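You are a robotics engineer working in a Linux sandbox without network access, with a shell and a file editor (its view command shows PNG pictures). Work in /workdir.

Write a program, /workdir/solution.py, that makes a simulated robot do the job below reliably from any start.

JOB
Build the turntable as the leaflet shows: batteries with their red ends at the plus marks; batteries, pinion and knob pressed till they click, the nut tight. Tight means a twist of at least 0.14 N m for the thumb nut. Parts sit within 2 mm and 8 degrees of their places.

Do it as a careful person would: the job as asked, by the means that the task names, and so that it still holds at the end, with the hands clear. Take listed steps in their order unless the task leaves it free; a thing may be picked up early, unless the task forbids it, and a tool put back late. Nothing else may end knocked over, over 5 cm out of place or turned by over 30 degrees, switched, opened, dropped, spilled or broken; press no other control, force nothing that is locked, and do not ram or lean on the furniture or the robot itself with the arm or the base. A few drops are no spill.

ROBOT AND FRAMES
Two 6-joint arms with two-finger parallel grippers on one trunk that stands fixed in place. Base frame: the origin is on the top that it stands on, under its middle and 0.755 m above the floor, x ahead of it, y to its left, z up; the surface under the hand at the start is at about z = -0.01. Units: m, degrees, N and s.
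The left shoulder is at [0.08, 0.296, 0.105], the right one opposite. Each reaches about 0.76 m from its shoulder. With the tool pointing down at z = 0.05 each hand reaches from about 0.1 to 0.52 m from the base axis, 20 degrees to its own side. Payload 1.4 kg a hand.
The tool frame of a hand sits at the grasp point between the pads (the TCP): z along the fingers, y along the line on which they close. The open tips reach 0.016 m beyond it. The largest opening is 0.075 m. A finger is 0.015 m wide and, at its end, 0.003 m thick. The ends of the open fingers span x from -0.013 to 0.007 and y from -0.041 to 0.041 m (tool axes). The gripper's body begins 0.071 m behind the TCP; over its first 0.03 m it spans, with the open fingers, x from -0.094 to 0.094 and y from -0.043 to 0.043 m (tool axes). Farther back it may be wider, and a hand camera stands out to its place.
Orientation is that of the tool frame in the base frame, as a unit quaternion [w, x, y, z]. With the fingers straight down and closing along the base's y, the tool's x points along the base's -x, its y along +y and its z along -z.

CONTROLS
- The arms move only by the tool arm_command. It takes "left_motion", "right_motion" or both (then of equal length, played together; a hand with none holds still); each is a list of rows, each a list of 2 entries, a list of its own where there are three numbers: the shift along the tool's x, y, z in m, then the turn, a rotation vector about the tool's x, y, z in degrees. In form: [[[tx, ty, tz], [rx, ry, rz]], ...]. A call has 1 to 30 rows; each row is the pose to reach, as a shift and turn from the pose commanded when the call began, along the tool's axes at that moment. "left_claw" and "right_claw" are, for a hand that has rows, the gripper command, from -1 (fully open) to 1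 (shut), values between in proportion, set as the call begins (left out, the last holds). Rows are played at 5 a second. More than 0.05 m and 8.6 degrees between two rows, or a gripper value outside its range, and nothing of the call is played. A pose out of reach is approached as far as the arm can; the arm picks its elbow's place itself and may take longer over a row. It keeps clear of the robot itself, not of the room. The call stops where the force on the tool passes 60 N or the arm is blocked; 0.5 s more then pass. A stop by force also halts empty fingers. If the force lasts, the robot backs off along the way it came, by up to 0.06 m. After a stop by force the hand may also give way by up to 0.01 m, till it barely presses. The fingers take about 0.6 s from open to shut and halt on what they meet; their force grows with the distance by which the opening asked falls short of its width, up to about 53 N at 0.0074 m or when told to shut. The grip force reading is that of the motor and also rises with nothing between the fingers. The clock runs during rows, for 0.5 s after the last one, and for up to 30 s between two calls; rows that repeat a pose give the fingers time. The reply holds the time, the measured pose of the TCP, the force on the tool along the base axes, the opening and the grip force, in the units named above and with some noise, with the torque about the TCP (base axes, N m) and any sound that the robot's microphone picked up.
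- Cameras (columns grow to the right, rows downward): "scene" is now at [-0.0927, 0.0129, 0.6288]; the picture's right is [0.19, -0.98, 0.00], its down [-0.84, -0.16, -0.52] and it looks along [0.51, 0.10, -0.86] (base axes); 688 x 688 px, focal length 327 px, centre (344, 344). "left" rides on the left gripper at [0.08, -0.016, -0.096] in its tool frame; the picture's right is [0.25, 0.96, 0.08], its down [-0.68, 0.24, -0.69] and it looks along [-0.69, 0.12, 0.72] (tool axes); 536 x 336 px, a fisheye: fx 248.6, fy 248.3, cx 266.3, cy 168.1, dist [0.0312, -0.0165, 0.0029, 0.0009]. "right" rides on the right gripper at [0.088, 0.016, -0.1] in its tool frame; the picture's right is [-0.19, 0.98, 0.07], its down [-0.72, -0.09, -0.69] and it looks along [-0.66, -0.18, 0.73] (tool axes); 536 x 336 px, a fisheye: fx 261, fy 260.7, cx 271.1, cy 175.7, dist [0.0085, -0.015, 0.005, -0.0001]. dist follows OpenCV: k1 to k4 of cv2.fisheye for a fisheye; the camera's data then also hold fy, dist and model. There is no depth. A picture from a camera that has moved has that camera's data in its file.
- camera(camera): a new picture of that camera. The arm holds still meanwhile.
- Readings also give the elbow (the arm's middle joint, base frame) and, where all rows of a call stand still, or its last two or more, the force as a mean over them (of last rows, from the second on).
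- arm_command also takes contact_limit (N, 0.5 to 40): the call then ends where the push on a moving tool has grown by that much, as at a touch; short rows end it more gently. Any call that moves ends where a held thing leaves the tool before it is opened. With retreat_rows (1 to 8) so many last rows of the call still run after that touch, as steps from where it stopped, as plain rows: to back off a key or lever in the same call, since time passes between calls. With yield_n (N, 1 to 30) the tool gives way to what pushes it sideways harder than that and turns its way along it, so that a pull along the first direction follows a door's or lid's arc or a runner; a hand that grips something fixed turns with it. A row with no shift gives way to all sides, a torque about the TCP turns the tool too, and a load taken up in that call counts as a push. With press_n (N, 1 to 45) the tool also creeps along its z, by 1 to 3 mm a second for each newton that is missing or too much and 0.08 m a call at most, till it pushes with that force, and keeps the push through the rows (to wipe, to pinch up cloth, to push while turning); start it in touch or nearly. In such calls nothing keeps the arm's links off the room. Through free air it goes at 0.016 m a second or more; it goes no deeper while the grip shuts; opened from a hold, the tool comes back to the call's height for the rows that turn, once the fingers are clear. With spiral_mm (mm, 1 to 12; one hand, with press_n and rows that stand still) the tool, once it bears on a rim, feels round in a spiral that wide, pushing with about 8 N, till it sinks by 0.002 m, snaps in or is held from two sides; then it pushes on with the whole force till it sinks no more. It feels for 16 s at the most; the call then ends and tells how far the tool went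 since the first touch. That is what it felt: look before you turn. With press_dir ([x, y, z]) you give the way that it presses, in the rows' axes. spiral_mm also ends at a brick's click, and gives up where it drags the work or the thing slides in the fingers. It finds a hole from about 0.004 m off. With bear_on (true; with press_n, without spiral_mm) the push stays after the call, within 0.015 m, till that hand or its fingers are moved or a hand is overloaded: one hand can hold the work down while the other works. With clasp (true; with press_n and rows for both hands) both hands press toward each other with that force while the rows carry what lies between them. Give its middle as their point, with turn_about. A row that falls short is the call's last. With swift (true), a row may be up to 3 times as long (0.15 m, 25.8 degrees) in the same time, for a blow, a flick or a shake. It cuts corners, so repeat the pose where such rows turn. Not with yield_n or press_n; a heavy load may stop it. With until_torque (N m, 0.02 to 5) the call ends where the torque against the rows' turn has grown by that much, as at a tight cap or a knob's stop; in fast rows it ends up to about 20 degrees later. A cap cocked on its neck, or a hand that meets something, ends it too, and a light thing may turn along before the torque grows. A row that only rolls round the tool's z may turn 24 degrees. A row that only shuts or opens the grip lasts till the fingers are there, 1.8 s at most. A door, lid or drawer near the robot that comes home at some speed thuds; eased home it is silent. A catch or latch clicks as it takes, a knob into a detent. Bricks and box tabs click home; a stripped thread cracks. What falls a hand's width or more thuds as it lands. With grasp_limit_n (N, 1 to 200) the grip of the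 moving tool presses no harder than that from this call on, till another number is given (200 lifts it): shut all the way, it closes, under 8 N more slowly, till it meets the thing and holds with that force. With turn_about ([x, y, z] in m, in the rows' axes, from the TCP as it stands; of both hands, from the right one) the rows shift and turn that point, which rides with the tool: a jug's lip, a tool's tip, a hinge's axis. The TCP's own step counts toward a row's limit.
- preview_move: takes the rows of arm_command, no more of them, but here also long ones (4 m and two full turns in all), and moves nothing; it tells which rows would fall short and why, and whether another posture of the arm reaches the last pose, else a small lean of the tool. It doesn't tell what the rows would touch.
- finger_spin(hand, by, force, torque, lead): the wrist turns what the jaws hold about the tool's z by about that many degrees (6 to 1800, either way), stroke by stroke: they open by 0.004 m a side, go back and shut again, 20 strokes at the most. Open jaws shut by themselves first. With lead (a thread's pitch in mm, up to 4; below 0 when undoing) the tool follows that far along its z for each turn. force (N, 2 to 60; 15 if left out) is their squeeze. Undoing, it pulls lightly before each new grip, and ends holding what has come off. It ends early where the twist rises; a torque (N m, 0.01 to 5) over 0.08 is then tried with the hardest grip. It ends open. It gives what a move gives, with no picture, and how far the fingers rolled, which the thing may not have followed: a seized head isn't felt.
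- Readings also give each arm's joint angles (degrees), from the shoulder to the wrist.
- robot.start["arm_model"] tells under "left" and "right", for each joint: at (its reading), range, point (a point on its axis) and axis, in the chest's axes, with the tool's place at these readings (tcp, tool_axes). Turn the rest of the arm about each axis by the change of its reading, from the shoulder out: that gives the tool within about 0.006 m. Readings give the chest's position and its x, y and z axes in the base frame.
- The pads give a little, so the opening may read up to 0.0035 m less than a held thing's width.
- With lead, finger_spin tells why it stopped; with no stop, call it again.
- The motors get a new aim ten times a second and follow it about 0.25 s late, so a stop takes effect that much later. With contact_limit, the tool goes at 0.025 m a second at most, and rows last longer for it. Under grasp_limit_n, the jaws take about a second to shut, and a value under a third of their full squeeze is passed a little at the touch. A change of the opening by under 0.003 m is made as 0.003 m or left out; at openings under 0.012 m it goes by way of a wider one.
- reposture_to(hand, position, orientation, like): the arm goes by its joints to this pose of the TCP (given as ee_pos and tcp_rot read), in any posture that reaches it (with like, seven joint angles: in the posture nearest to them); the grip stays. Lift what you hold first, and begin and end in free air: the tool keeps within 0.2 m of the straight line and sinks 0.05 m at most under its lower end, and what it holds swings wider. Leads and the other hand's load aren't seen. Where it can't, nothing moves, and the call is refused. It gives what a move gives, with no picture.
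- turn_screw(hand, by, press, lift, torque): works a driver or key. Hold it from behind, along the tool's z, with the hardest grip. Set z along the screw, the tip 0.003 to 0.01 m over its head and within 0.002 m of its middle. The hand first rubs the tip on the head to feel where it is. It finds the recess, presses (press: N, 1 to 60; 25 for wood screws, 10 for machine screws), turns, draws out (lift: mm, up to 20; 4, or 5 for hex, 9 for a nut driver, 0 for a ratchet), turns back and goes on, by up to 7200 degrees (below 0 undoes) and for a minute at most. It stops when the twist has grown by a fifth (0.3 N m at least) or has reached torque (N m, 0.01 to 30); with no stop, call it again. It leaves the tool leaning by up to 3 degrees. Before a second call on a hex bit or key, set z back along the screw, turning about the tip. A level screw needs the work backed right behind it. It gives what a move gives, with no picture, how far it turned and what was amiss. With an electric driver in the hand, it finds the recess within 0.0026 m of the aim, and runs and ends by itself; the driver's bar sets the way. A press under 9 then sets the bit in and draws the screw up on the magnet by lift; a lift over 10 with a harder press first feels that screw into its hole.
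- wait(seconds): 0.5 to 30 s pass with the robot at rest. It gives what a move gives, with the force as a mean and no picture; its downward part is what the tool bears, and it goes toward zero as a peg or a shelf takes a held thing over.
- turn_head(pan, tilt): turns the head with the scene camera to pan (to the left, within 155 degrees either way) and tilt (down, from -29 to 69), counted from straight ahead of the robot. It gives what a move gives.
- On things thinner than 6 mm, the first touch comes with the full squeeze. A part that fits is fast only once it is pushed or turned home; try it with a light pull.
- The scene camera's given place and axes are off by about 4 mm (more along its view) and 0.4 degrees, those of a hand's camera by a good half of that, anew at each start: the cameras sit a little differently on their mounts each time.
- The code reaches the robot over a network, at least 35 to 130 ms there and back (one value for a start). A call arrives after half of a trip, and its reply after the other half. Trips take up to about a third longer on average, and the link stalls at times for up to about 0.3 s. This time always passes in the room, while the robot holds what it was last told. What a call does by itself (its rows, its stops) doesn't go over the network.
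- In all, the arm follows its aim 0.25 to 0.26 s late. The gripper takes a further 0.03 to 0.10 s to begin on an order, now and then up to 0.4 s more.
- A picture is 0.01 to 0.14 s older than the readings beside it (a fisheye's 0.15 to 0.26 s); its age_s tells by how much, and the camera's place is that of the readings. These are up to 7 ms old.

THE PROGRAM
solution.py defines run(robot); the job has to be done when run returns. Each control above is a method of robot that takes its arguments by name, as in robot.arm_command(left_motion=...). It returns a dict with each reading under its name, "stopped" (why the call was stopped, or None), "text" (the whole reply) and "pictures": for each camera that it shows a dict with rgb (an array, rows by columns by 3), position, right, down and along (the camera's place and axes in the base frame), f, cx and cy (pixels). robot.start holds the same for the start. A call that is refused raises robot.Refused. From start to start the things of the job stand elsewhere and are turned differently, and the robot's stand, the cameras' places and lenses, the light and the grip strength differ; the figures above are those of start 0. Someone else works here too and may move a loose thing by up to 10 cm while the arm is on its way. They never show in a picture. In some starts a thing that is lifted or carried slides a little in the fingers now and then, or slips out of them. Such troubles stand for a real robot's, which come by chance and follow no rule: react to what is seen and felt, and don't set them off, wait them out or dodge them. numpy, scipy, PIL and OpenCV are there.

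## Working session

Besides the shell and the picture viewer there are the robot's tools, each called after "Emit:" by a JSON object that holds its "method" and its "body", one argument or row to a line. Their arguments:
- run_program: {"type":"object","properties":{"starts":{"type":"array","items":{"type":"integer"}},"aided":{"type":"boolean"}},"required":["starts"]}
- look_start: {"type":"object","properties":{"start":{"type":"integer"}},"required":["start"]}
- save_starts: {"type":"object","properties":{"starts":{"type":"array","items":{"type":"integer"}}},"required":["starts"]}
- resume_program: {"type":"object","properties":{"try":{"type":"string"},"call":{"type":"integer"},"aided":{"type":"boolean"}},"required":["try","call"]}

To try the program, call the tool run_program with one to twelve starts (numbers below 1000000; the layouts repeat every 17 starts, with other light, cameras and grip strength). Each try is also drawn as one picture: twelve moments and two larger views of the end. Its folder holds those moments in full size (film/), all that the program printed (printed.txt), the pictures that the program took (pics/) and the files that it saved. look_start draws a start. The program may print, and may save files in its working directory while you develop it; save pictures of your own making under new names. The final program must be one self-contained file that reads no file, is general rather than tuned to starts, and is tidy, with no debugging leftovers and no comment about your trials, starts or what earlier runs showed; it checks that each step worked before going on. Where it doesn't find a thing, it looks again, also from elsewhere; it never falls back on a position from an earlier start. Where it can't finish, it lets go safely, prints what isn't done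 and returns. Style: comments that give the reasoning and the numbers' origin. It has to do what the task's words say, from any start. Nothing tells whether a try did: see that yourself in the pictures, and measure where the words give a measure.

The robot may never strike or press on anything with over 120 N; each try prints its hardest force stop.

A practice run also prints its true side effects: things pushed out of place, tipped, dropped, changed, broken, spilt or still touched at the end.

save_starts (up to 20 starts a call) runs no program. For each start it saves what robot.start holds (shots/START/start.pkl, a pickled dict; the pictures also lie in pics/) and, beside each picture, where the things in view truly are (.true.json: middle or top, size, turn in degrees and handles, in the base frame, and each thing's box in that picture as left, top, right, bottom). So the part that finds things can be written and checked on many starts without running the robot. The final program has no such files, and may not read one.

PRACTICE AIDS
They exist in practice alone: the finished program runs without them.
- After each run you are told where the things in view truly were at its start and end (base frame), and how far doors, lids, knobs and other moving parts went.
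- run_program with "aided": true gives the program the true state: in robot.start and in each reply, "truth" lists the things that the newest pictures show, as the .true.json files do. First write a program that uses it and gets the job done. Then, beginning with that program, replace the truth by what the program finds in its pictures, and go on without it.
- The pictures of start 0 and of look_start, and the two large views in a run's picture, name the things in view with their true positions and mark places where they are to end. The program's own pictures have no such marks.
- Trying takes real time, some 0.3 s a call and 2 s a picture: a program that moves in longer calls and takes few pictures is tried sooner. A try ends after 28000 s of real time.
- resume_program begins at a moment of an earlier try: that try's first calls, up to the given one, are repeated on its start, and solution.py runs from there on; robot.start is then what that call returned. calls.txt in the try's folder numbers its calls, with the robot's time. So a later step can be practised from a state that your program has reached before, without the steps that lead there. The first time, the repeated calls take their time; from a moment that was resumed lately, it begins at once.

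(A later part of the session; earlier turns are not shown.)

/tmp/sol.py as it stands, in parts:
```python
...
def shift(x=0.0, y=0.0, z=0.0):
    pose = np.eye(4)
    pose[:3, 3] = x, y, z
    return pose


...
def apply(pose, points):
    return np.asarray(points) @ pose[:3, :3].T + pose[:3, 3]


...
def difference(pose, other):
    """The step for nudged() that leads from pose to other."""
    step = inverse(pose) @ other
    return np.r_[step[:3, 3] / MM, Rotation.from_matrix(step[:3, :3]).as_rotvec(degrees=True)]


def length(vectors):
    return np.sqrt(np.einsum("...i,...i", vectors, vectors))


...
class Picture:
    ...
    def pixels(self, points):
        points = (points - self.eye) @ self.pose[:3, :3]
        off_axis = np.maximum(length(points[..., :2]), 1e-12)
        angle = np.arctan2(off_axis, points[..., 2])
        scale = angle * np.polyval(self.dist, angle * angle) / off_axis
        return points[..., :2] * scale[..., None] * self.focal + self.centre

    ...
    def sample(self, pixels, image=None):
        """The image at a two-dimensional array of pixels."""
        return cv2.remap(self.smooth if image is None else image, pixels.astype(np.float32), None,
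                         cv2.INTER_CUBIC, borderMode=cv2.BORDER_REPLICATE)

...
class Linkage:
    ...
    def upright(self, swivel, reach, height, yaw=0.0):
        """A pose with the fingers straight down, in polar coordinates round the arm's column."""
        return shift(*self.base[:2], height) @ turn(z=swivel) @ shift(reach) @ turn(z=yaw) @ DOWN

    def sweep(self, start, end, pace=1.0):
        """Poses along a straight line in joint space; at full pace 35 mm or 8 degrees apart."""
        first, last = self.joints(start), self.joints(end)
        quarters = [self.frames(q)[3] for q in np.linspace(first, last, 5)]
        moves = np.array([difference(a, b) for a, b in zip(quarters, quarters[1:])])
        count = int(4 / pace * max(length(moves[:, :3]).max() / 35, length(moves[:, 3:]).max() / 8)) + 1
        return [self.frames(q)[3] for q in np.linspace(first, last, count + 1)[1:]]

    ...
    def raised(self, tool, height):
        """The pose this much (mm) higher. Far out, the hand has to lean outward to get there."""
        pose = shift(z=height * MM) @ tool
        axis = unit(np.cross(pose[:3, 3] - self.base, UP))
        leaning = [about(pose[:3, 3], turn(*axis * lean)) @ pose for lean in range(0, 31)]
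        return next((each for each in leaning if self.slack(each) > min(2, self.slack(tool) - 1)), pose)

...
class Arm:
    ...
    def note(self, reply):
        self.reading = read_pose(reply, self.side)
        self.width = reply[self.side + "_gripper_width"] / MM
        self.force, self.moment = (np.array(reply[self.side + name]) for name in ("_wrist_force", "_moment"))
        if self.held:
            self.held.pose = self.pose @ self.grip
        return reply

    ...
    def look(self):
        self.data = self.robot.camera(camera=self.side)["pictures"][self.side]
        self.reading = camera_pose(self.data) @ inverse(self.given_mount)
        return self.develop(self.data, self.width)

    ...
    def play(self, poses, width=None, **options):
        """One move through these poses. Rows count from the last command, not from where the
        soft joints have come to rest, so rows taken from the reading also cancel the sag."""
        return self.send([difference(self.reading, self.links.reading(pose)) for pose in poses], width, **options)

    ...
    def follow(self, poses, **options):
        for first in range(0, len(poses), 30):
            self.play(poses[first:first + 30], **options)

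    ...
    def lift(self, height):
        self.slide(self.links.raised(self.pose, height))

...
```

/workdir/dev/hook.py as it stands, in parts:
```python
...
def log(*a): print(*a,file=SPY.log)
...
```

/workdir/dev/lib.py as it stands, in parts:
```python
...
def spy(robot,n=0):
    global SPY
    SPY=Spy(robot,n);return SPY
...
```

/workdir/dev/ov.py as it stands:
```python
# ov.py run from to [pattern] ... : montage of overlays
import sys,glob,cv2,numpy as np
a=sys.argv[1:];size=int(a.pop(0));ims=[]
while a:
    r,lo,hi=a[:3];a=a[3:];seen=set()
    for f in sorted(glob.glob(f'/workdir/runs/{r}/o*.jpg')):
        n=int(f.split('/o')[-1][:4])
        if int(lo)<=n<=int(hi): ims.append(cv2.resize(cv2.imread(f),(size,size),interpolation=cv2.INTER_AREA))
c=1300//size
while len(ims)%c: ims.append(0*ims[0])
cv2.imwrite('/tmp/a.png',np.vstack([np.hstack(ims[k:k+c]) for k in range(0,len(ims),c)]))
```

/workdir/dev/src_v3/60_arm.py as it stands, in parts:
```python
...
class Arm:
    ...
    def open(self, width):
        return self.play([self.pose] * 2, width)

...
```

```bash
cd /workdir && cat > solution.py <<'E'
import sys;sys.path.insert(0,'/workdir/dev');import lib
from lib import *
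def run(robot):
    job=Job(spy(robot));arm=job.arms[0];L=arm.links
    def watch(tag):
        r=[arm.reading]
        for i in range(4): arm.note(arm.robot.wait(seconds=.5));r.append(arm.reading)
        log('NOTE',tag,*[difference(r[-1],x)[:3].round(1) for x in r[:-1]],'deg',*[length(difference(r[-1],x)[3:]).round(2) for x in r[:-1]])
    for sw,reach in((-30,.2),(-40,.3),(-45,.42)):
        v=L.upright(sw,reach,.12);arm.follow(L.sweep(arm.pose,v)+[v]);watch('far')
        for y in(.045,0):
            w=v@shift(y=y);arm.follow(L.sweep(arm.pose,w)+[w]);watch('side')
        arm.lift(-15);watch('down');arm.lift(15);watch('up')
        arm.play([shift(z=-.0025)@arm.pose]*2);arm.play([shift(z=-.0025)@arm.pose]*2);watch('sink')
E
```

```text
(no output)
```

Emit:
{"method": "run_program", "body": {
  "starts": [24],
  "aided": true
}}

```text
start 24: the program crashed; ended at 69 s after 63 calls; force stops 0; side effects: none; picture: runs/040_start24/film.png
truly, at the start (base frame, m): motor middle [0.215, -0.216, 0.018], turned 179.0 degrees; blue gear middle [0.228, 0.357, 0.009], turned -160.0 degrees; yellow gear middle [0.181, 0.617, 0.009], turned -111.0 degrees; red gear middle [0.218, 0.444, 0.01], turned 118.0 degrees; ball post middle [0.17, 0.446, 0.025], turned -171.0 degrees; ball post middle [0.149, 0.238, 0.025], turned 152.0 degrees; ball post middle [0.172, 0.485, 0.025], turned -135.0 degrees; ball post middle [0.121, 0.629, 0.025], turned -87.0 degrees; platter middle [0.413, -0.301, 0.013], turned 82.0 degrees; pinion middle [0.267, -0.24, 0.008], turned -110.0 degrees; battery middle [0.495, -0.018, 0.009], turned 96.0 degrees; battery middle [0.205, -0.27, 0.009], turned -140.0 degrees; battery middle [0.449, -0.143, 0.009],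 turned 174.0 degrees; thumb nut middle [0.372, 0.066, 0.0], turned -132.0 degrees; speed knob middle [0.212, -0.317, 0.01], turned -34.0 degrees; turntable leaflet middle [0.358, 0.538, 0.134], turned -84.0 degrees
truly, at the end (base frame, m): motor middle [0.215, -0.216, 0.018], turned 179.0 degrees; blue gear middle [0.228, 0.357, 0.009], turned -160.0 degrees; yellow gear middle [0.181, 0.617, 0.009], turned -111.0 degrees; red gear middle [0.218, 0.444, 0.01], turned 118.0 degrees; ball post middle [0.17, 0.446, 0.025], turned -171.0 degrees; ball post middle [0.149, 0.238, 0.025], turned 152.0 degrees; ball post middle [0.172, 0.485, 0.025], turned -135.0 degrees; ball post middle [0.121, 0.629, 0.025], turned -87.0 degrees; platter middle [0.413, -0.301, 0.013], turned 82.0 degrees; pinion middle [0.267, -0.24, 0.008], turned -110.0 degrees; battery middle [0.495, -0.018, 0.009], turned 96.0 degrees; battery middle [0.205, -0.27, 0.009], turned -140.0 degrees; battery middle [0.449, -0.143, 0.009], turned 174.0 degrees; thumb nut middle [0.372, 0.066, 0.0], turned -132.0 degrees; speed knob middle [0.212, -0.317, 0.01], turned -34.0 degrees; blue backdrop board middle [0.324, 0.17, 0.002], turned -84.0 degrees
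Traceback (most recent call last):
  File "solution.py", line 10, in run
    v=L.upright(sw,reach,.12);arm.follow(L.sweep(arm.pose,v)+[v]);watch('far')
                              ~~~~~~~~~~^^^^^^^^^^^^^^^^^^^^^^^^^
  File "/workdir/src/60_arm.py", line 95, in follow
    self.play(poses[first:first + 30], **options)
    ~~~~~~~~~^^^^^^^^^^^^^^^^^^^^^^^^^^^^^^^^^^^^
  File "/workdir/src/60_arm.py", line 85, in play
    return self.send([difference(self.reading, self.links.reading(pose)) for pose in poses], width, **options)
           ~~~~~~~~~^^^^^^^^^^^^^^^^^^^^^^^^^^^^^^^^^^^^^^^^^^^^^^^^^^^^^^^^^^^^^^^^^^^^^^^^^^^^^^^^^^^^^^^^^^
  File "/workdir/src/60_arm.py", line 79, in send
    raise Trouble("a pose was out of reach")
lib.Trouble: a pose was out of reach
```

```bash
cd /workdir && grep NOTE runs/040_start24/log.txt | sed 's/  */ /g;s/\[ /[/g'; python dev/sm.py 039_start13 039_start3 039_start43 039_start31 | cut -c1-250
```

```text
NOTE far [0. 0. 0.] [0. 0. 0.] [0. 0. 0.] [0. 0. 0.] deg 0.0 0.0 0.0 0.0
NOTE side [0. 0. 0.] [0. 0. 0.] [0. 0. 0.] [0. 0. 0.] deg 0.0 0.0 0.0 0.0
NOTE side [0. 0. 0.] [0. 0. 0.] [0. 0. 0.] [0. 0. 0.] deg 0.0 0.0 0.0 0.0
NOTE down [-0.1 0.1 -0. ] [0. 0. 0.] [0. 0. 0.] [0. 0. 0.] deg 0.0 0.0 0.0 0.0
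NOTE up [0. 0. 0.] [0. 0. 0.] [0. 0. 0.] [0. 0. 0.] deg 0.0 0.0 0.0 0.0
NOTE sink [0. 0. 0.] [0. 0. 0.] [0. 0. 0.] [0. 0. 0.] deg 0.0 0.0 0.0 0.0
NOTE far [0. 0. 0.] [0. 0. 0.] [0. 0. 0.] [0. 0. 0.] deg 0.0 0.0 0.0 0.0
NOTE side [0.1 -0.1 -0. ] [0. 0. 0.] [0. 0. 0.] [0. 0. 0.] deg 0.16 0.0 0.0 0.0
NOTE side [0. 0. 0.] [0. 0. 0.] [0. 0. 0.] [0. 0. 0.] deg 0.0 0.0 0.0 0.0
NOTE down [0. 0. 0.] [0. 0. 0.] [0. 0. 0.] [0. 0. 0.] deg 0.0 0.0 0.0 0.0
NOTE up [0. 0. 0.] [0. 0. 0.] [0. 0. 0.] [0. 0. 0.] deg 0.0 0.0 0.0 0.0
NOTE sink [0. 0. 0.] [0. 0. 0.] [0. 0. 0.] [0. 0. 0.] deg 0.0 0.0 0.0 0.0
== 039_start13
pinion 0 0.47; pinion 1 0.47; pinion 2 0.74;
battery #150 m.84 m.61 rel3.0 P3 low6.4 <snap F16.1> SEAT2.0/0.86 load0.64 hous0.79
battery #194 m.83 m.82 OOR#199 TROUBLE a pose was out of reach
battery #200 m.9 m.82 rel0.9 P1 low4.9 <snap F15.1> SEAT0.8/0.92 load0.85 hous0.81
battery #235 m.87 m.44 rel0.3 down4.9 m.78 load0.74
battery #542 m.83 m.7 rel3.7 P1 low5.7 TROUBLE the battery doesn't click rel0.0 down6.6 m.79 load0.74 hous0.78
battery #609 m.86 m.76 rel3.0 P1 low6.3 <snap F20.2> SEAT0.7/0.83 load0.80 hous0.11
motor #648 m.61 m.45 rel0.2 P2 low0.7 TROUBLE stopped in row 3 (left hand): the held thing left the tool; the commanded pose is  load0.39 hous0.80
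motor #686 m.7 m.55 rel0.3 P1 low-0.3 TROUBLE stopped in row 2 (left hand): the held thing left the tool; the commanded pose is  load0.58 hous0.80
motor #721 m.61 m.66 TROUBLE the motor isn't where it was motor 0 0.43; motor 1 0.38; motor 2 0.48;
motor #754 m.17 TROUBLE the motor isn't where it was motor 0 0.48; motor 1 0.37; motor 2 0.41; motor 3 0.28; motor 4 0.34; motor 5 0.32; motor 6 0.23; motor 7 0.36; motor 8 0.27; TROUBLE a motor isn't to be seen Traceback (most recent call last): Tra
CHECKPOINT motor 754 t 845.2 cpu 223 00:55:50
== 039_start3
yellow gear 0 0.56; yellow gear 1 0.56; pinion 0 0.58; pinion 1 0.5; pinion 2 0.49;
battery #147 m.94 m.91 rel3.3 P1 low4.7 <snap F8.6> SEAT0.8/0.95 load0.71 hous0.80
battery #183 m.81 m.79 rel0.2 down3.8 m.71 load0.71
battery #205 m.8 m.83 rel1.8 P1 low3.9 <snap F8.1> SEAT0.9/0.99 load0.64 hous0.80
battery #240 m.82 m.85 rel0.0 down2.7 m.78 load0.73
battery #266 m.93 m.75 rel1.4 P3 low4.3 <snap F7.8> SEAT0.8/0.7 load0.66 hous0.77
motor #309 m.84 m.73 rel0.0 down1.5 m.56 load0.61
motor #347 m.86 m.44 rel3.5 P2 low4.7 low4.9 low5.0 low5.2 low5.2 SEAT0.3/0.79 load0.47 hous0.74
pinion #402 m.73 m.46 rel0.0 down3.6 m.27 load0.27
pinion #438 m.59 m.15 TROUBLE the pinion isn't where it was pinion 0 0.4; pinion 1 0.43; pinion 2 0.35; pinion 3 0.35; pinion 4 0.31; pinion 5 0.31; pinion 6 0.31; pinion 7 0.31; pinion 8 0.31; TROUBLE a pinion isn't to be seen
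pinion #639 TROUBLE no hand gets at the pinion
pinion #639 TROUBLE no hand gets at the pinion
pinion #639 TROUBLE no hand gets at the pinion
pinion #639 TROUBLE no hand gets at the pinion
pinion #639 TROUBLE no hand gets at the pinion Traceback (most recent call last): Traceback (most recent call last):
CHECKPOINT pinion 639 t 1286.6 cpu 355 01:06:45
== 039_start43
blue gear 0 0.56; blue gear 1 0.64; yellow gear 0 0.42; yellow gear 1 0.44; yellow gear 2 0.42; OOR#186 yellow gear 3 0.41; yellow gear 4 0.53;
battery #207 m.93 m.84 rel3.5 P1 low3.2 <snap F8.8> SEAT1.4/0.87 load0.76 hous0.77
battery #243 m.96 m.49 rel0.5 P3 low4.5 TROUBLE the battery doesn't click rel0.0 down5.7 m.8 load0.60 hous0.76
battery #317 m.93 m.74 rel0.5 P3 low5.2 <snap F9.1> SEAT1.3/0.88 load0.52 hous0.77
battery #362 m.74 m.51 rel2.1 down7.2 m.52 load0.87
battery #488 m.84 m.59 rel3.8 P2 low6.6 TROUBLE the battery doesn't click rel0.1 down7.0 m.76 load0.61 hous0.78
battery #553 m.93 m.76 rel1.9 P1 low4.4 <snap F23.2> SEAT1.2/0.61 load0.66 hous0.75
motor #592 m.81 m.19 TROUBLE the motor isn't where it was
motor #608 m.8 m.17 TROUBLE the motor isn't where it was
motor #625 m.79 m.24 TROUBLE the motor isn't where it was
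motor #642 m.83 m.45 rel1.9 P1 low1.7 SEAT1.0/0.87 load0.49 hous0.75
pinion #677 m.77 m.16 TROUBLE the pinion isn't where it was
pinion #694 m.69 m.16 TROUBLE the pinion isn't where it was Traceback (most recent call last): Traceback (most recent call last):
CHECKPOINT pinion 694 t 1027.2 cpu 220 01:03:17
== 039_start31
yellow gear 0 0.58; yellow gear 1 0.54; thumb nut 0 0.39; thumb nut 1 0.77; motor 0 0.4; motor 1 0.61;
battery #152 m.75 m.76 rel0.7 down4.3 m.73 load0.78
battery #177 m.71 m.64 rel4.3 P1 low4.1 <snap F8.1> SEAT2.0/0.72 load0.59 hous0.78
battery #212 m.68 m.7 rel0.0 down0.9 m.69 load0.83
battery #239 m.82 m.87 rel2.7 P1 low4.3 <snap F6.9> SEAT1.2/0.93 load0.66 hous0.79
battery #275 m.82 m.09 TROUBLE the battery isn't where it was
battery #292 m.8 m.51 rel1.0 P1 low6.8 <snap F18.4> SEAT0.5/0.62 load0.60 hous0.77
motor #330 m.63 m.11 TROUBLE the motor isn't where it was
motor #347 m.67 m.57 rel6.8 P1 low4.6 low4.6 low4.7 low4.9 low5.0 SEAT-10.8/0.5 load0.60 hous0.80
pinion #398 m.69 m.27 rel0.3 P3 low0.6 <snap F15.0> SEAT-0.7/0.66 load0.41 hous0.71
blue gear #437 m.76 m.62 rel0.2 P1 low0.4 SEAT0.9/0.7 load0.57 hous0.71
yellow gear #468 m.56 m.59 rel0.2 P1 low-1.0 SEAT-0.3/0.69 load0.77 hous0.73
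red gear #504 m.58 m.56 rel1.1 P1 low29.7 low29.7 low-1.2 SEAT-1.5/0.78 load0.51 hous0.75
ball post #553 m.78 m.59 rel0.3 P1 low0.7 SEAT0.5/0.85 load0.39 hous0.76
ball post #589 m.79 m.79 rel0.1 P1 low1.2 SEAT0.3/0.83 load0.47 hous0.65
ball post #624 m.78 m.85 rel0.1 P2 low1.1 SEAT0.9/0.85 load0.42 hous0.67
ball post #663 m.46 m.24 TROUBLE the ball post isn't where it was
ball post #1247 TROUBLE no hand gets at the ball post
ball post #1247 TROUBLE no hand gets at the ball post
ball post #1247 TROUBLE no hand gets at the ball post
ball post #1247 TROUBLE no hand gets at the ball post Traceback (most recent call last): Traceback (most recent call last):
CHECKPOINT ball post 1247 t 1134.8 cpu 269 01:08:02
```

```bash
cd /workdir && cat > solution.py <<'E'
import sys;sys.path.insert(0,'/workdir/dev');import lib
from lib import *
def run(robot):
    job=Job(spy(robot));arm=job.arms[0];L=arm.links
    for sw,reach in((-75,.28),(-50,.38)):
        v=L.upright(sw,reach,.06);h=shift(z=.06)@v;arm.follow(L.sweep(arm.pose,L.raised(v,60)));ref=None
        c=apply(v,[0,0,.065]);g=np.mgrid[-40:40:.25,-40:40:.25,0:1].T[0]*MM+c+v[:3,0]*.035
        for name,w in(('+y',shift(y=.05,z=-.02)),('-y',shift(y=-.05,z=-.02)),('+x',shift(.03,0,-.02)),('-x',shift(-.03,0,-.02)),('below',shift(z=.015)),('+y',shift(y=.05,z=-.02))):
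            arm.follow(L.sweep(arm.pose,v@w)+[v@w]);arm.follow(L.sweep(arm.pose,v)+[v]);o=[];r0=arm.reading
            for k in range(2):
                p=arm.look();im=np.float64(p.sample(p.pixels(g)).mean(-1));im-=cv2.GaussianBlur(im,(0,0),20)
                if ref is None: ref=im
                W=np.eye(2,3,dtype=np.float32);W=cv2.findTransformECC(np.float32(ref),np.float32(im),W,cv2.MOTION_TRANSLATION,(3,200,1e-6),None,15)[1]
                o+=[(np.r_[W[:,2]*.25,0]@v[:3,:3])[:2].round(1),length(difference(r0,arm.reading)[:3]).round(1)];arm.robot.wait(seconds=1)
            log('NOTE',name,*o)
E
```

```text
(no output)
```

Emit:
{"method": "run_program", "body": {
  "starts": [43],
  "aided": true
}}

```text
start 43: the program ran to its end; ended at 77 s after 74 calls; force stops 0; side effects: the hand isn't clear of spin motor; picture: runs/041_start43/film.png
truly, at the start (base frame, m): motor middle [0.332, 0.054, 0.01], turned -10.0 degrees; blue gear middle [0.172, 0.65, 0.01], turned 82.0 degrees; yellow gear middle [0.253, 0.368, 0.01], turned -70.0 degrees; red gear middle [0.246, 0.456, 0.011], turned 31.0 degrees; ball post middle [0.182, 0.372, 0.025], turned 116.0 degrees; ball post middle [0.176, 0.437, 0.025], turned 128.0 degrees; ball post middle [0.162, 0.482, 0.025], turned 65.0 degrees; ball post middle [0.183, 0.603, 0.025], turned -11.0 degrees; platter middle [0.43, -0.292, 0.014], turned 24.0 degrees; pinion middle [0.324, -0.13, 0.009], turned -8.0 degrees; battery middle [0.487, 0.024, 0.01], turned 4.0 degrees; battery middle [0.397, -0.064, 0.007], turned -86.0 degrees; battery middle [0.357, -0.018, 0.001], turned -98.0 degrees; thumb nut middle [0.231, -0.346, 0.01], turned 97.0 degrees; speed knob middle [0.236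, -0.252, 0.011], turned -7.0 degrees; turntable leaflet middle [0.381, 0.547, 0.135], turned -85.0 degrees
truly, at the end (base frame, m): motor middle [0.332, 0.054, 0.01], turned -10.0 degrees; blue gear middle [0.172, 0.65, 0.01], turned 82.0 degrees; yellow gear middle [0.253, 0.368, 0.01], turned -70.0 degrees; red gear middle [0.246, 0.456, 0.011], turned 31.0 degrees; ball post middle [0.182, 0.372, 0.025], turned 116.0 degrees; ball post middle [0.176, 0.437, 0.025], turned 128.0 degrees; ball post middle [0.162, 0.482, 0.025], turned 65.0 degrees; ball post middle [0.183, 0.603, 0.025], turned -11.0 degrees; platter middle [0.43, -0.292, 0.014], turned 24.0 degrees; pinion middle [0.324, -0.13, 0.009], turned -8.0 degrees; battery middle [0.487, 0.024, 0.01], turned 4.0 degrees; battery middle [0.397, -0.064, 0.007], turned -86.0 degrees; battery middle [0.357, -0.018, 0.001], turned -98.0 degrees; thumb nut middle [0.231, -0.346, 0.01], turned 97.0 degrees; speed knob middle [0.236, -0.252, 0.011], turned -7.0 degrees; blue backdrop board middle [0.338, 0.18, 0.003], turned -85.0 degrees
```

```bash
cd /workdir && grep NOTE runs/041_start43/log.txt | sed 's/  */ /g;s/\[ /[/g'; python dev/t18.py 039_start43
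```

```text
NOTE +y [0. 0.] 0.2 [0. -0.] 0.2
NOTE -y [0.2 1.3] 0.2 [0.3 1.3] 0.3
NOTE +x [0.1 1.3] 0.3 [0.2 1.3] 0.3
NOTE -x [0.7 1.2] 0.4 [0.7 1.2] 0.4
NOTE below [-0.3 0.9] 0.4 [0.8 0.6] 0.4
NOTE +y [-0.5 -0. ] 0.3 [-0.3 -0. ] 0.4
NOTE +y [0. 0.] 1.1 [0.3 -0.4] 1.6
NOTE -y [0. 0.7] 0.4 [0. 0.8] 0.3
NOTE +x [0.4 1.1] 0.5 [0.3 1.1] 0.5
NOTE -x [0.1 0.9] 0.0 [0.1 0.9] 0.1
NOTE below [0.8 1. ] 0.2 [0.7 1. ] 0.2
NOTE +y [0.2 -0.9] 0.6 [0.4 -0.5] 1.8
039_start43
209batl [ 1.2 -0.7] mv0.4/0.3; 245batl [0.3 1.6] mv0.3/0.4; 317batl [0.4 1.1] mv0.4/0.1; 319batl [-0.5 -1.1] mv0.1/0.5; 466batl [ 1.7 -2.7] mv0.4/0.5; 488batl [ 4.3 -0.7] mv0.3/0.3; 490batl [ 1.8 -0.3] mv0.3/1.7; 553batl [-0.2  1.2] mv0.4/0.4; 555batl [-0.4 -1.2] mv0.4/0.3; 594motl [-0.1  1.9] mv0.6/0.9; 611motl [1.  1.5] mv0.3/0.4; 628motl [0.8 0.8] mv0.4/0.1; 645motl [ 0.4 -0.2] mv0.1/0.4; 679pinl [-3.   2.6] mv0.2/0.1; 697pinl [-1.5  2.2] mv0.3/0.2 age 0.182
```

```bash
cd /workdir && dev/lg 039_start13 572 596 150 | grep -v "^housing\|^load"; echo; dev/lg 039_start13 675 686 150 | grep -v "^housing"
```

```text
 #572 t564.5 l 2 [0.1 -0.5 -4.2] -> [267.2 156.6 36.4] F [0.0, -2.3, 1.5] w 13.3 51.8 
 #573 t565.5 l 2 [-3.2 0.6 7. ] -> [267.5 156.1 36. ] F [0.4, 0.2, 4.7] w 13.3 52.5 
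 #574 t566.5 l 2 [-3. 0.5 7. ] -> [267.4 155.6 34.9] F [0.0, 1.0, 10.0] w 13.3 52.1 
 #575 t567.6 l 2 [-2.9 0.4 7. ] -> [267.2 155.6 33.2] F [0.2, 0.9, 11.1] w 13.3 52.0 
 #576 t568.6 l 2 [-2.7 0.4 7. ] -> [267.1 155.7 31.4] F [1.2, 0.5, 17.4] w 13.3 51.9 
 #577 t569.6 l 2 [-2.5 0.3 7. ] -> [267. 155.8 31. ] F [-1.0, 1.5, 21.9] w 13.3 52.2 
 #578 t570.6 l 2 [-2.3 0.2 7. ] -> [266.2 155.3 30.8] F [0.8, 0.7, 26.2] w 13.3 52.0 
 #579 t571.7 l 2 [-2.2 0.1 7. ] -> [264.7 156.3 27.9] F [-0.1, 1.2, 28.9] w 13.3 52.1 
 #580 t572.7 l 2 [-2. 0. 6.9] -> [264.3 156.4 26.6] F [-0.5, 2.0, 33.2] w 13.3 51.7 
 #581 t573.7 l 2 [-1.8 -0. 6.9] -> [264. 156.1 26.3] F [-2.0, 3.9, 36.3] w 13.3 52.2 
 #582 t574.7 l 2 [-1.6 -0.1 6.8] -> [263.9 156.1 25.9] F [0.2, 2.1, 42.6] w 13.3 52.2 
 #583 t575.7 l 2 [-1.5 -0.2 6.8] -> [263.7 155.9 25.5] F [-0.4, 3.9, 46.6] w 13.3 52.0 
 #584 t576.8 l 2 [-1.3 -0.3 6.7] -> [263.3 155.9 25.5] F [-2.4, 6.3, 50.1] w 13.3 52.5 
 #585 t577.8 l 2 [-1.2 -0.4 6.6] -> [263.2 155.7 25.3] F [-2.1, 5.6, 54.9] w 13.3 51.9 
 #586 t581.0 l 13 [18.7 -6.8 -92.1] -> [266.4 157.1 31.9] F [-1.7, 1.2, -1.7] w 13.3 51.9 
PRESS False
TROUBLE the battery doesn't click
 #587 t582.2 l 3 [0.7 -4.4 -39.8] -> [270.2 155. 58.6] F [1.2, 0.4, -9.2] w 13.3 52.4 
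 #588 t583.5 l 3 [0. 0. 0.] {'grasp_limit_n': 200, 'claw': 1.0} -> [270.2 155. 58.5] F [0.7, -0.1, -8.5] w 13.3 52.2 
 #589 preview every row is in reach
 #590 preview every row is in reach
 #591 preview every row is in reach
 #592 preview every row is in reach
 #593 preview every row is in reach
 #594 preview every row is in reach
 #595 preview every row is in reach
 #596 preview every row is in reach

 #675 t676.5 l 2 [-0.1 -0. 2.5] -> [355.1 175. 37.4] F [0.8, -1.1, 1.4] w 22.4 52.1 
slid? 0.7 47 [-0.39 -0.07 0.68 0. -0.35 0. ]
load motor [-0.01 0.43 26.74] [0. 0. -1.] [0.07 0.21 0.25 0.02 -0.13 -0. ] 0.69 48
PECK [0. 0.] [0.82 -0.31 -6.89] 0.0 [0.8 -1.1 1.4]
TRUTH motor [0.353, 0.173, 0.027] -84.0 1 belief-true [0.7 -0.2 -0.5] foot in housing [32.17 51.36 8. ]
 #677 t678.0 l 2 [0.2 -0.3 2.5] -> [355. 174.4 35.5] F [0.5, -1.4, 2.4] w 22.4 51.9 
 #678 t679.0 l 2 [0.5 -0.1 2.5] -> [355.2 174.6 35.4] F [-0.3, -2.0, 4.4] w 22.4 51.8 
slid? 0.71 45 [0.06 -0.01 0.32 0.02 -0.78 -0. ]
load motor [-0.03 0.44 26.76] [0. 0. -1.] [0.1 0.21 0.23 -0.01 -0.17 -0. ] 0.69 45
LOWER [0.76 -0.35 0.73] 3.2 [-0.3 -2. 4.4]
TRUTH motor [0.352, 0.173, 0.026] -84.0 1 belief-true [1.8 -0.4 -1.5] foot in housing [31.17 51.27 7. ]
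 #680 t680.5 l 2 [0.1 0. -3.2] -> [355. 174.7 35.6] F [1.8, -0.3, 2.1] w 22.4 52.1 
 #681 t681.7 l 3 [-1.3 -2.2 9.2] -> [354.9 173.9 35.1] F [-0.1, -1.0, 6.5] w 22.4 53.0 
 #682 t683.0 l 3 [-1.1 -2.2 9.2] -> [355. 173.6 34.9] F [0.2, -0.3, 11.0] w 22.4 52.0 
 #683 t684.4 l 4 [2.4 3.9 -18.5] -> [354.8 174.6 35.6] F [0.6, -0.9, 2.3] w 22.4 51.8 
PRESS False
 #684 t686.3 l 3 [0. 0. 0.] {'claw': 0.23} -> [354.4 174.8 33.9] F [1.2, 0.1, 2.1] w 29.7 5.9 
 #685 t687.5 l 4 [1.6 0.1 -45. ] -> [353.1 175.6 67.3] F [0.0, 0.5, -1.6] w 28.7 0.0 stopped in row 3 (left hand): the held thing left the tool; the c
TROUBLE stopped in row 3 (left hand): the held thing left the tool; the commanded pose is now the measured one
 #686 t688.7 l 3 [2. -0.2 -40. ] -> [351.6 177.4 104.2] F [0.2, 1.2, -1.1] w 28.7 0.1 
CHECKPOINT motor 686 t 688.7 cpu 146 00:51:51
plan motor [353.38 172.56 24.94] 3.4 [[353.0, 172.0, 9.0], (0, 0.0, 16.0), [353.0, 173.0, 8.0]]
```

```bash
cd /workdir && dev/lg 039_start13 556 571 170 | grep -v "preview\|^slid"; dev/lg 039_start13 597 609 170 | grep -v "preview\|^slid\|^plan"; echo; for r in "243 316" "488 552"; do dev/lg 039_start43 $r | grep -A1 "^LOWER\|^PRESS\|^PECK \["| grep -v '^--'; done; grep -A2 "^PRESS False" runs/039_start43/log.txt | cut -c1-130; python dev/ov.py 430 039_start13 568 572 039_start13 597 603 039_start43 272 280
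```

```text
load battery [27.91 0.26 10.59] [-1. 0. -0.01] [0. 0. 0. 0. 0. 0.] 0.84 81
release 3.7 [-41.46 9.32 116.74 58.94 -3.56 -55.12]
 #557 t547.9 l 11 [255.6 94.7 -42.4] -> [269.3 159.4 109.3] F [0.7, -1.2, 0.3] w 13.3 51.9 
load battery [28.19 0.26 10.24] [-1. 0. -0.] [-0.35 0. -0.27 0.02 0.18 0. ] 0.82 77
housing [-0.76 1.53 -0.66 0.09 0.28 0.3 ] 0.89 818
 #559 t549.7 l 4 [-3.2 4.1 49.3] -> [265.5 159.3 65. ] F [0.1, -0.1, 0.8] w 13.3 52.2 
 #560 t550.7 l 2 [-0.6 2.8 5.2] -> [267. 159.1 57.4] F [-1.7, 1.6, -0.1] w 13.3 52.3 
 #561 t551.8 l 2 [-0.4 0.4 -2.2] -> [268. 157.6 58.2] F [-0.3, -0.4, 0.9] w 13.3 51.7 
 #562 t554.4 l 10 [0.4 0.8 11.7] -> [269.2 156.5 49.2] F [0.5, 0.5, 0.3] w 13.3 52.1 
housing [0.05 -1.94 0.25 -0.09 -0.19 -0.22] 0.8 873
load battery [28.15 0.47 10.43] [-1. -0. -0.01] [-0.17 0.21 -0.24 0.17 0.04 -0. ] 0.75 80
PECK hover [2.54 -0.2 6.4 ]
 #564 t557.4 l 10 [-0.4 -1.5 8.6] -> [266.9 155.8 40.8] F [-0.7, -0.1, 0.5] w 13.3 51.9 
 #565 t558.4 l 2 [-0.1 0.3 2.5] -> [266.8 156.2 37.9] F [0.3, 0.3, 0.0] w 13.3 51.9 
 #566 t559.4 l 2 [-0.1 0.3 2.5] -> [267. 156. 36.9] F [-0.4, -0.2, 1.2] w 13.3 51.9 
housing [0.28 -0.22 0.12 -0.06 -0.09 0.06] 0.79 878
load battery [27.91 0.6 10.38] [-1. -0. -0.] [-0.21 0.35 -0. 0.14 0.27 -0. ] 0.79 67
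PECK [0. 0.] [0.1 -0.74 -5.86] 1.5 [-0.4 -0.2 1.2]
TRUTH battery [0.263, 0.157, 0.026] -96.0 29 belief-true [0.5 -1. 0.3] foot in housing [-78.41 -0.52 13. ]
 #568 t560.9 l 2 [0. -0.2 -1.5] -> [267. 156.4 37. ] F [1.2, -0.2, 0.9] w 13.3 52.3 
 #569 t561.9 l 2 [0.2 0.3 2.5] -> [267.4 156.5 36.8] F [1.5, 0.0, 2.9] w 13.3 52.3 
 #570 t563.0 l 2 [0.1 0.1 2.5] -> [267.7 156.4 36.2] F [1.8, -1.6, 4.7] w 13.3 51.8 
housing [0.62 0.76 -0.06 -0.05 -0.07 0.13] 0.78 875
load battery [27.64 0.52 10.51] [-1. -0. 0.] [-0.08 0.27 0.27 0.09 0.35 -0. ] 0.74 66
LOWER [0.04 -0.92 5.66] 4.2 [1.8 -1.6 4.7]
TRUTH battery [0.263, 0.157, 0.026] -96.0 29 belief-true [1.1 -0.8 -0.4] foot in housing [-78.41 -0.34 13. ]
release 0.0 [-77.17 43.14 71.36 65.48 -0.01 -12.76]
 #600 t588.2 l 12 [-255.3 -73.9 0.1] -> [157.5 -86.7 77.6] F [-0.4, 2.9, -1.8] w 13.3 52.1 
load battery [27.16 0.42 10.31] [-1. -0. 0.] [-0.28 0.16 0.75 0.04 0.45 -0. ] 0.85 80
 #602 t589.8 l 4 [-3. 6.5 42.4] -> [163.2 -89.8 36.6] F [0.4, -2.4, 2.2] w 13.3 52.3 
 #603 t590.8 l 2 [0.9 1.3 16.5] -> [164.1 -88.2 19.8] F [-0.3, -0.3, 0.3] w 13.3 51.8 
 #604 t591.8 l 2 [-0.1 -0.1 2.5] -> [164.6 -87.3 16.7] F [0.4, -2.0, 2.0] w 13.3 52.2 
 #605 t592.9 l 2 [-0.1 -0.1 2.5] -> [164.5 -87.4 16.6] F [1.1, -1.9, 2.2] w 13.3 52.0 
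 #606 t593.9 l 2 [0.1 0.1 -2.4] -> [164.6 -87.3 16.7] F [-0.7, -0.2, 0.5] w 13.3 51.8 
down [-0.28 1.28 6.57]
 #607 t595.1 l 3 [0. 0. 0.] {'claw': 0.25} -> [165.5 -87.4 16.1] F [-0.1, -1.0, 1.8] w 28.3 0.1 
 #608 t596.5 l 4 [1.4 0.7 -45. ] -> [166.6 -84.9 55. ] F [-1.6, 0.3, -0.7] w 28.3 0.1 
loose battery [0.66 -2.21 0.34] [0.13 -0.16 -0. ] 0.87 83 mark 0.79
TRUTH battery [0.159, -0.087, 0.001] -90.0 22 belief-true [1.3 -3.9 -0.7] foot in housing 
CHECKPOINT battery 609 t 596.5 cpu 139 00:48:58

PECK [0. 0.] [-0.22 -0.51 -3.4 ] 3.4 [-0.8 -0.9 4. ]
TRUTH battery [0.232, 0.218, 0.032] -85.0 6 belief-true [2.4 -4.9 -3.8] foot in housing [-52.91 3.19 21. ]
PECK [0. 0.] [-0.31 1.8 -1.63] 1.8 [-0.4 0. 1.6]
TRUTH battery [0.232, 0.219, 0.032] -85.0 6 belief-true [2. -4.1 -2.2] foot in housing [-52.84 4.17 21. ]
PECK [0. 0.] [0.75 -0.92 -6.22] 1.7 [-0.6 -0.8 2.6]
TRUTH battery [0.234, 0.215, 0.026] -85.0 6 belief-true [1.2 -1.8 -0.7] foot in housing [-51.16 0.04 15. ]
LOWER [0.73 -0.86 4.52] 3.2 [-0.5 -1.1 3.7]
TRUTH battery [0.234, 0.215, 0.024] -85.0 6 belief-true [1.2 -2. -0.1] foot in housing [-51.16 0.08 13. ]
PRESS False
TROUBLE the battery doesn't click
PECK [0. 0.] [-0.18 0.61 -1.99] 2.2 [-1.1 0.3 3.9]
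TRUTH battery [0.201, 0.212, 0.031] -84.0 2 belief-true [1.7 -2.8 -1.4] foot in housing [-79.22 1.07 20. ]
PECK [0. 0.] [0.25 0.34 -4.94] 2.1 [-1.1 -1. 3. ]
TRUTH battery [0.202, 0.211, 0.026] -84.0 2 belief-true [1.4 -1.9 0.4] foot in housing [-78.31 0.13 15. ]
LOWER [0.24 0.55 6.59] 3.9 [0. -0.4 5. ]
TRUTH battery [0.202, 0.211, 0.025] -84.0 2 belief-true [1.4 -2.1 0.8] foot in housing [-78.31 0.06 14. ]
PRESS False
TROUBLE the battery doesn't click
PRESS False
TROUBLE the battery doesn't click
  #293 t632.4 l 4 [ -2.4   4.9 -39.8]  -> [225.6 201.4  71.7] F [1.0, 0.2, -0.5] w 13.2 53.8  
--
PRESS False
TROUBLE the battery doesn't click
  #536 t792.7 l 3 [ -0.8   0.1 -40.2]  -> [197.3 193.5  69.9] F [0.0, 0.7, -0.7] w 13.2 53.9  
--
PRESS False
  #675 t992.9 l 3 [0. 0. 0.] {'claw': 0.23} -> [301.4 266.   35.4] F [-0.5, -0.8, 0.0] w 29.3 0.1  
  #676 t994.3 l 4 [ -2.4   0.3 -45.2]  -> [298.3 267.6  76. ] F [-3.2, -0.1, -2.5] w 29.3 0.0  
```

View /tmp/a.png

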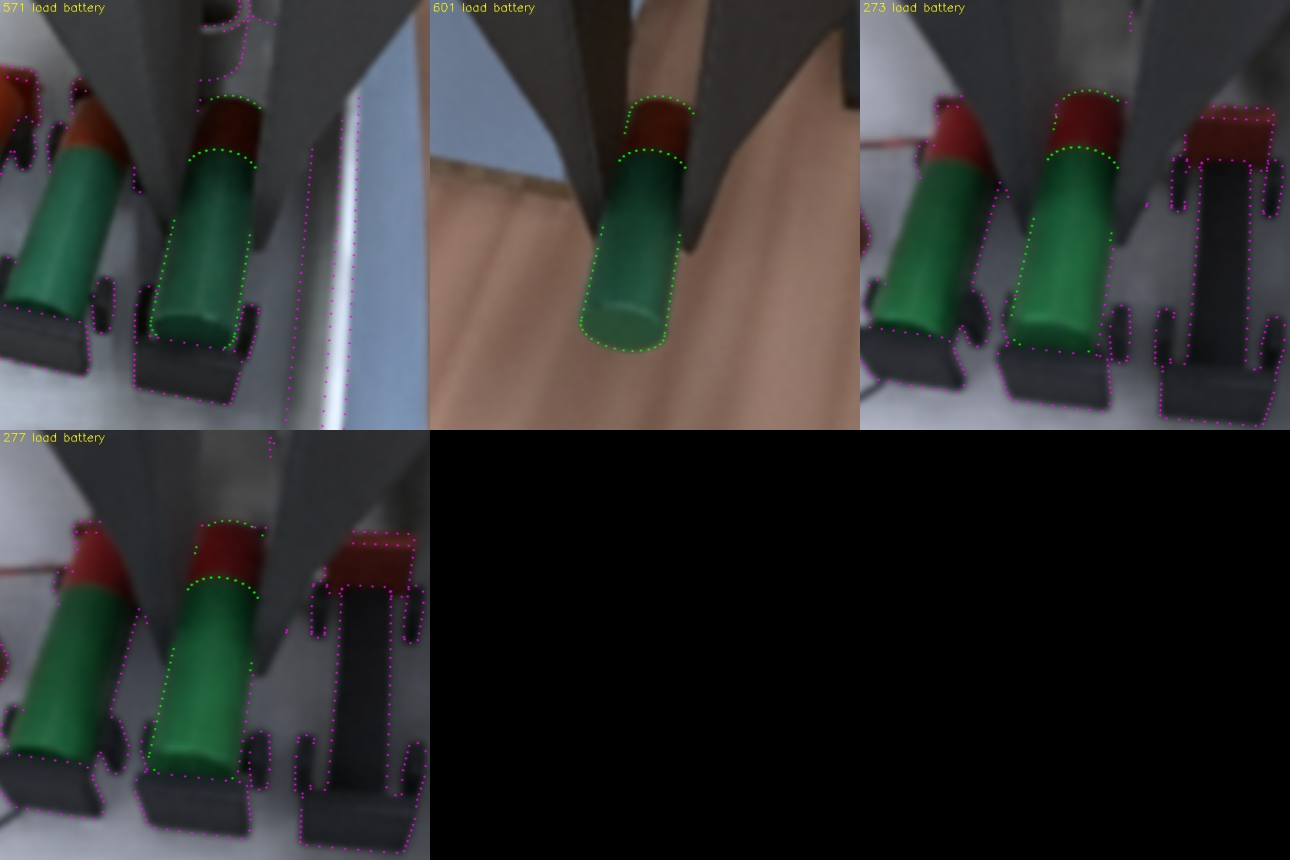

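```bash
cd /workdir && cat > dev/press.py <<'E'
import re,sys,glob
def nums(s): return [float(x) for x in re.findall(r'-?\d+\.?\d*(?:e-?\d+)?',s)]
for d in sys.argv[2:]:
    o=None
    for l in open(f'/workdir/runs/{d}/log.txt'):
        if l.startswith('CHECKPOINT'): name=l.split()[1]
        if l.startswith('LOWER'): o=[f'low{nums(l)[2]}'];z0=None
        elif l.startswith('PRESS'):
            if name in sys.argv[1]: print(d,name,*o,l.split()[1])
            o=None
        elif o and '->' in l:
            p=nums(l.split('->')[1]);z0=z0 or p[2];o.append(f'{z0-p[2]:.1f}@{p[5]:.0f}'+('*' if 'heard' in l else ''))
E
python dev/press.py battery 039_start13 039_start43 039_start0 039_start31; grep -h "heard" runs/039*/log.txt | sed 's/.*heard/heard/' | sort | uniq -c; dev/lg 039_start43 291 295
```

```text
039_start13 battery low6.38 0.0@2 0.8@5 2.3@9 2.7@13 6.4@16* 4.9@1 True
039_start13 battery low4.9 0.0@2 0.5@4 1.8@9 3.9@10 7.3@15* 6.0@-0 True
039_start13 battery low5.66 0.0@2 0.4@5 1.5@10 3.2@11 5.0@17 5.4@22 5.6@26 8.5@29 9.8@33 10.1@36 10.5@43 10.9@47 10.9@50 11.1@55 4.5@-2 False
039_start13 battery low6.32 0.0@1 0.4@4 1.3@8 2.5@12 2.8@18 6.9@20* 5.4@0 True
039_start43 battery low3.22 0.0@1 0.4@6 2.8@9* 3.6@12 2.1@3 True
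039_start43 battery low4.52 0.0@2 0.3@5 2.8@9 3.4@12 3.5@18 4.9@21 7.5@23 8.0@27 8.4@32 8.9@35 9.4@41 9.9@45 10.4@48 10.6@53 2.6@2 False
039_start43 battery low5.2 0.0@1 1.1@5 4.5@9* 5.1@11 4.1@0 True
039_start43 battery low6.59 0.0@2 0.1@5 1.8@9 2.1@14 3.4@17 3.7@21 5.0@24 7.2@27 7.6@33 7.7@37 8.1@41 8.3@44 8.8@50 9.0@52 2.5@0 False
039_start43 battery low4.38 0.0@2 0.4@5 1.6@8 2.0@12 5.3@15 5.6@18 6.0@23* 4.4@0 True
039_start0 battery low5.11 0.0@1 0.8@4 1.9@8 3.6@11 4.0@15 8.1@17* 5.5@-3 True
039_start0 battery low5.78 0.0@3 0.8@5 2.4@9 2.6@13 6.5@16* 5.0@1 True
039_start0 battery low7.06 0.0@1 0.5@6 2.1@9 3.0@11 3.3@15 7.2@20* 5.6@-2 True
039_start31 battery low4.1 0.0@3 0.5@6 4.4@8* 5.3@12 4.4@0 True
039_start31 battery low4.32 0.0@3 0.3@7 4.8@7* 5.0@12 4.3@0 True
039_start31 battery low6.76 0.0@0 0.9@5 1.6@8 2.9@11 3.1@16 6.9@18* 6.0@-2 True
     32 heard: snap
 #291 t627.2 l 3 [2.9 -6.4 4.4] -> [220.7 198.4 25.8] F [4.2, -0.5, 52.9] w 13.1 54.3 
 #292 t631.0 l 16 [-31.8 69. -79.9] -> [228.3 200.1 33.8] F [-0.7, 0.9, 1.6] w 13.2 54.2 
PRESS False
TROUBLE the battery doesn't click
 #293 t632.4 l 4 [-2.4 4.9 -39.8] -> [225.6 201.4 71.7] F [1.0, 0.2, -0.5] w 13.2 53.8 
 #294 t633.6 l 3 [0. 0. 0.] {'grasp_limit_n': 200, 'claw': 1.0} -> [225.6 201.4 71.7] F [-0.4, 0.1, -0.8] w 13.2 53.7 
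 #295 preview every row is in reach
```

```bash
cd /workdir && cat > /tmp/g.py <<'E'
import re,sys,glob,numpy as np
def nums(s): return [float(x) for x in re.findall(r'-?\d+\.?\d*(?:e-?\d+)?',s)]
R=[]
for d in glob.glob('/workdir/runs/03[59]*'):
    for l in open(d+'/log.txt'):
        if l.startswith('CHECKPOINT'): name=l.split()[1];F=0
        if l.startswith('load batt'): g=np.array(nums(l));c=g[:3]+25*g[3:6]
        if l.startswith('release'): q=nums(l)[1:]
        if l.startswith('LOWER'): lo=nums(l)[:3]
        if 'heard' in l: F=nums(l.split(' F ')[1])[2]
        if l.startswith('PRESS') and name=='battery': R.append((round(c[0],1),round(c[2],1),round(np.degrees(g[5])),round(q[5]),*lo,F,l.split()[1],d[-8:]))
for r in sorted(R): print(*r)
E
python /tmp/g.py
```

```text
-2.5 11.6 0 -46 0.43 -1.83 3.42 3.7 True 5_start5
-1.9 9.7 0 -48 0.91 -0.52 5.57 10.3 True _start15
-0.9 9.8 0 -49 0.63 -0.7 5.29 9.7 True _start15
-0.7 11.2 -1 112 0.27 0.59 5.02 5.7 True _start12
-0.5 9.9 0 -56 0.51 -1.52 4.32 6.9 True _start31
-0.5 11.6 1 -58 0.11 0.16 6.76 18.4 True _start31
-0.4 10.6 0 -46 0.43 -0.93 3.86 8.1 True 9_start3
-0.4 11.5 0 -47 0.27 -0.56 4.69 8.6 True 9_start3
-0.2 10.4 1 -48 -0.32 -0.6 5.13 11.6 True 5_start5
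-0.2 12.1 1 -46 0.8 -1.8 3.0 5.4 True _start15
-0.1 10.4 1 -46 0.23 -1.28 5.28 13.7 True 5_start1
-0.1 10.8 0 100 0.89 1.72 4.1 8.1 True _start31
-0.1 11.4 0 -42 0.77 -1.17 5.11 17.4 True 9_start0
-0.0 10.7 1 -47 0.26 -0.9 4.24 8.3 True 5_start3
0.1 11.0 1 -48 -0.11 -0.4 5.66 4.9 True 5_start5
0.3 9.6 2 -47 0.55 -0.18 5.04 6.1 True _start12
0.6 10.1 0 -46 -0.41 -0.95 5.69 14.2 True 5_start1
0.6 10.2 1 -47 0.34 -0.53 4.31 7.8 True 9_start3
0.7 10.3 0 -48 0.97 -1.16 5.09 8.3 True _start15
0.7 10.6 1 -48 0.2 -0.75 4.82 9.5 True 5_start3
0.9 9.4 0 -42 0.48 -1.12 1.9 3.3 True _start24
1.1 9.2 3 -42 0.4 0.13 7.06 19.9 True 9_start0
1.4 9.7 1 -45 0.32 -0.7 6.02 8.7 True 5_start1
1.4 10.8 0 -48 0.66 -0.67 3.22 8.8 True _start43
1.5 10.5 0 -47 -0.04 -0.43 5.66 11.7 True _start12
1.5 11.1 1 -46 0.8 -1.05 4.88 8.3 True _start15
1.7 8.7 2 -47 0.07 0.43 5.63 9.3 True 5_start3
1.7 11.9 -2 -45 0.16 -1.12 4.38 23.2 True _start43
1.8 9.9 1 -40 0.44 -0.27 5.78 16.1 True 9_start0
2.0 9.9 1 -55 0.61 -0.29 6.32 20.2 True _start13
2.1 9.8 0 -40 0.67 -0.8 3.61 9.1 True _start24
2.1 10.1 1 -55 -0.07 -0.31 6.38 16.1 True _start13
2.1 15.6 1 -54 0.36 -1.7 4.9 15.1 True _start13
2.2 17.7 0 117 0.27 0.06 1.73 5.8 True _start24
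2.5 10.7 1 -46 0.25 -0.55 5.2 9.1 True _start43
2.6 10.5 0 -55 0.04 -0.92 5.66 0 False _start13
3.6 11.1 1 -46 0.73 -0.86 4.52 0 False _start43
5.7 9.5 -2 -41 0.24 0.55 6.59 0 False _start43
```

```bash
cd /workdir && for r in "039_start3 347 402" "039_start31 347 398" "039_start12 285 334"; do dev/lg $r | grep -A1 "^at grasp\|^LOWER\|^SEAT mo\|^release\|^loose" | grep -v '^--\| #' | sed -n '1,8p;$p' | cut -c1-130; dev/lg $r | grep "^load" | sed -n '1p;$p' | cut -c1-120; done;  python dev/ov.py 320 039_start3 349 361 039_start3 372 376 039_start31 349 361  039_start31 397 398 039_start12 333 334
```

```text
loose motor [0.21 -0.37 -0.38] [0.1 0.34 0. ] 0.63 70 mark 0.56
TRUTH motor [0.141, -0.052, 0.006] 133.0 0 belief-true [-0.8 1.3 -0.3] foot in housing 
loose motor [0.5 -4.44 0.16] [-0. -0.44 -0.02] 0.95 56 mark 0.86
loose motor [0.09 -0.22 0.3 ] [0.15 -0.08 -0.02] 0.51 65 mark 0.44
at grasp [0.03 -0.12 1.19 -0.16 -0.1 -0.04]
TRUTH motor [0.141, -0.052, 0.006] 133.0 0 belief-true [-0.2 -3.8 0.8] foot in housing 
release 3.5 [-21.82 19.53 103.76 57.28 -0.5 -21.7 ]
LOWER [1.23 -0.12 4.67] 4.8 [1.9 -0.9 5.2]
TRUTH motor [0.346, 0.203, 0.021] 163.0 0 belief-true [0.6 0.7 -0.1] foot in housing [31.8 51.76 6. ]
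load motor [-0.32 0.56 24.65] [0.01 -0. -1. ] [-0.53 0.56 0.16 0.02 0.01 0. ] 0.57 74
load motor [0.88 0.5 22.34] [0.01 -0. -1. ] [-0.43 0.29 0.18 0.04 -0.05 -0. ] 0.64 56
loose motor [3.56 -0.07 4.35] [-0.65 0.19 -0. ] 0.77 62 mark 0.67
loose motor [-0.76 0.54 3.19] [0.01 -0.54 0. ] 0.68 66 mark 0.57
at grasp [-0.56 -0.44 0.57 0.34 -0.16 0. ]
TRUTH motor [0.153, -0.14, 0.018] 164.0 0 belief-true [4.1 -0.7 0.2] foot in housing 
release 6.8 [-14.71 12.89 111.76 53.68 -1.5 -32.26]
LOWER [1.29 -0.41 4.56] 4.8 [1.8 -0.1 5.3]
TRUTH motor [0.337, 0.25, 0.03] 105.0 2 belief-true [2.6 -0.7 -2. ] foot in housing [30.62 51.85 11. ]
LOWER [1.5 -0.39 4.63] 4.8 [2. -2. 7.7]
TRUTH motor [0.338, 0.249, 0.024] 104.0 0 belief-true [0.2 0.4 -10.6] foot in housing [32.1 50.69 6. ]
load motor [3.21 0.42 22.42] [-0.04 0. -1. ] [0. 0. 0. 0. 0. 0.] 0.72 81
load motor [3.37 0.57 22.16] [-0.04 -0. -1. ] [-0.17 0.16 0.25 0.07 0.03 -0. ] 0.68 59
loose motor [0.5 0.16 0.36] [-0.05 0.22 -0. ] 0.89 57 mark 0.77
loose motor [0.71 0.25 -0.96] [0.04 0.01 -0. ] 0.47 64 mark 0.39
at grasp [1.18 0.24 1.6 -0.22 0.11 -0.05]
TRUTH motor [0.232, 0.018, 0.008] -53.0 0 belief-true [-1. -1.7 -1. ] foot in housing 
release 3.8 [-19.33 7.2 119.13 54.56 0.3 -31.72]
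LOWER [0.81 -1.32 3.2 ] 4.5 [3.4 -1.6 5. ]
TRUTH motor [0.302, 0.241, 0.027] -43.0 1 belief-true [0.1 -1.4 -1.8] foot in housing [31.4 50.7 10. ]
LOWER [0.98 -0.54 3.37] 4.9 [-0.4 -2.3 7.4]
TRUTH motor [0.302, 0.241, 0.023] -49.0 0 belief-true [-1.2 0. -5.5] foot in housing [31.51 50.63 6. ]
load motor [-2.48 0.35 24.47] [0.01 0. -1. ] [0.82 0.35 0.28 -0.09 -0.32 0.01] 0.61 76
load motor [-2.38 0.24 24.33] [0.01 0. -1. ] [0.71 0.24 0.42 -0.03 -0.2 0. ] 0.61 56
```

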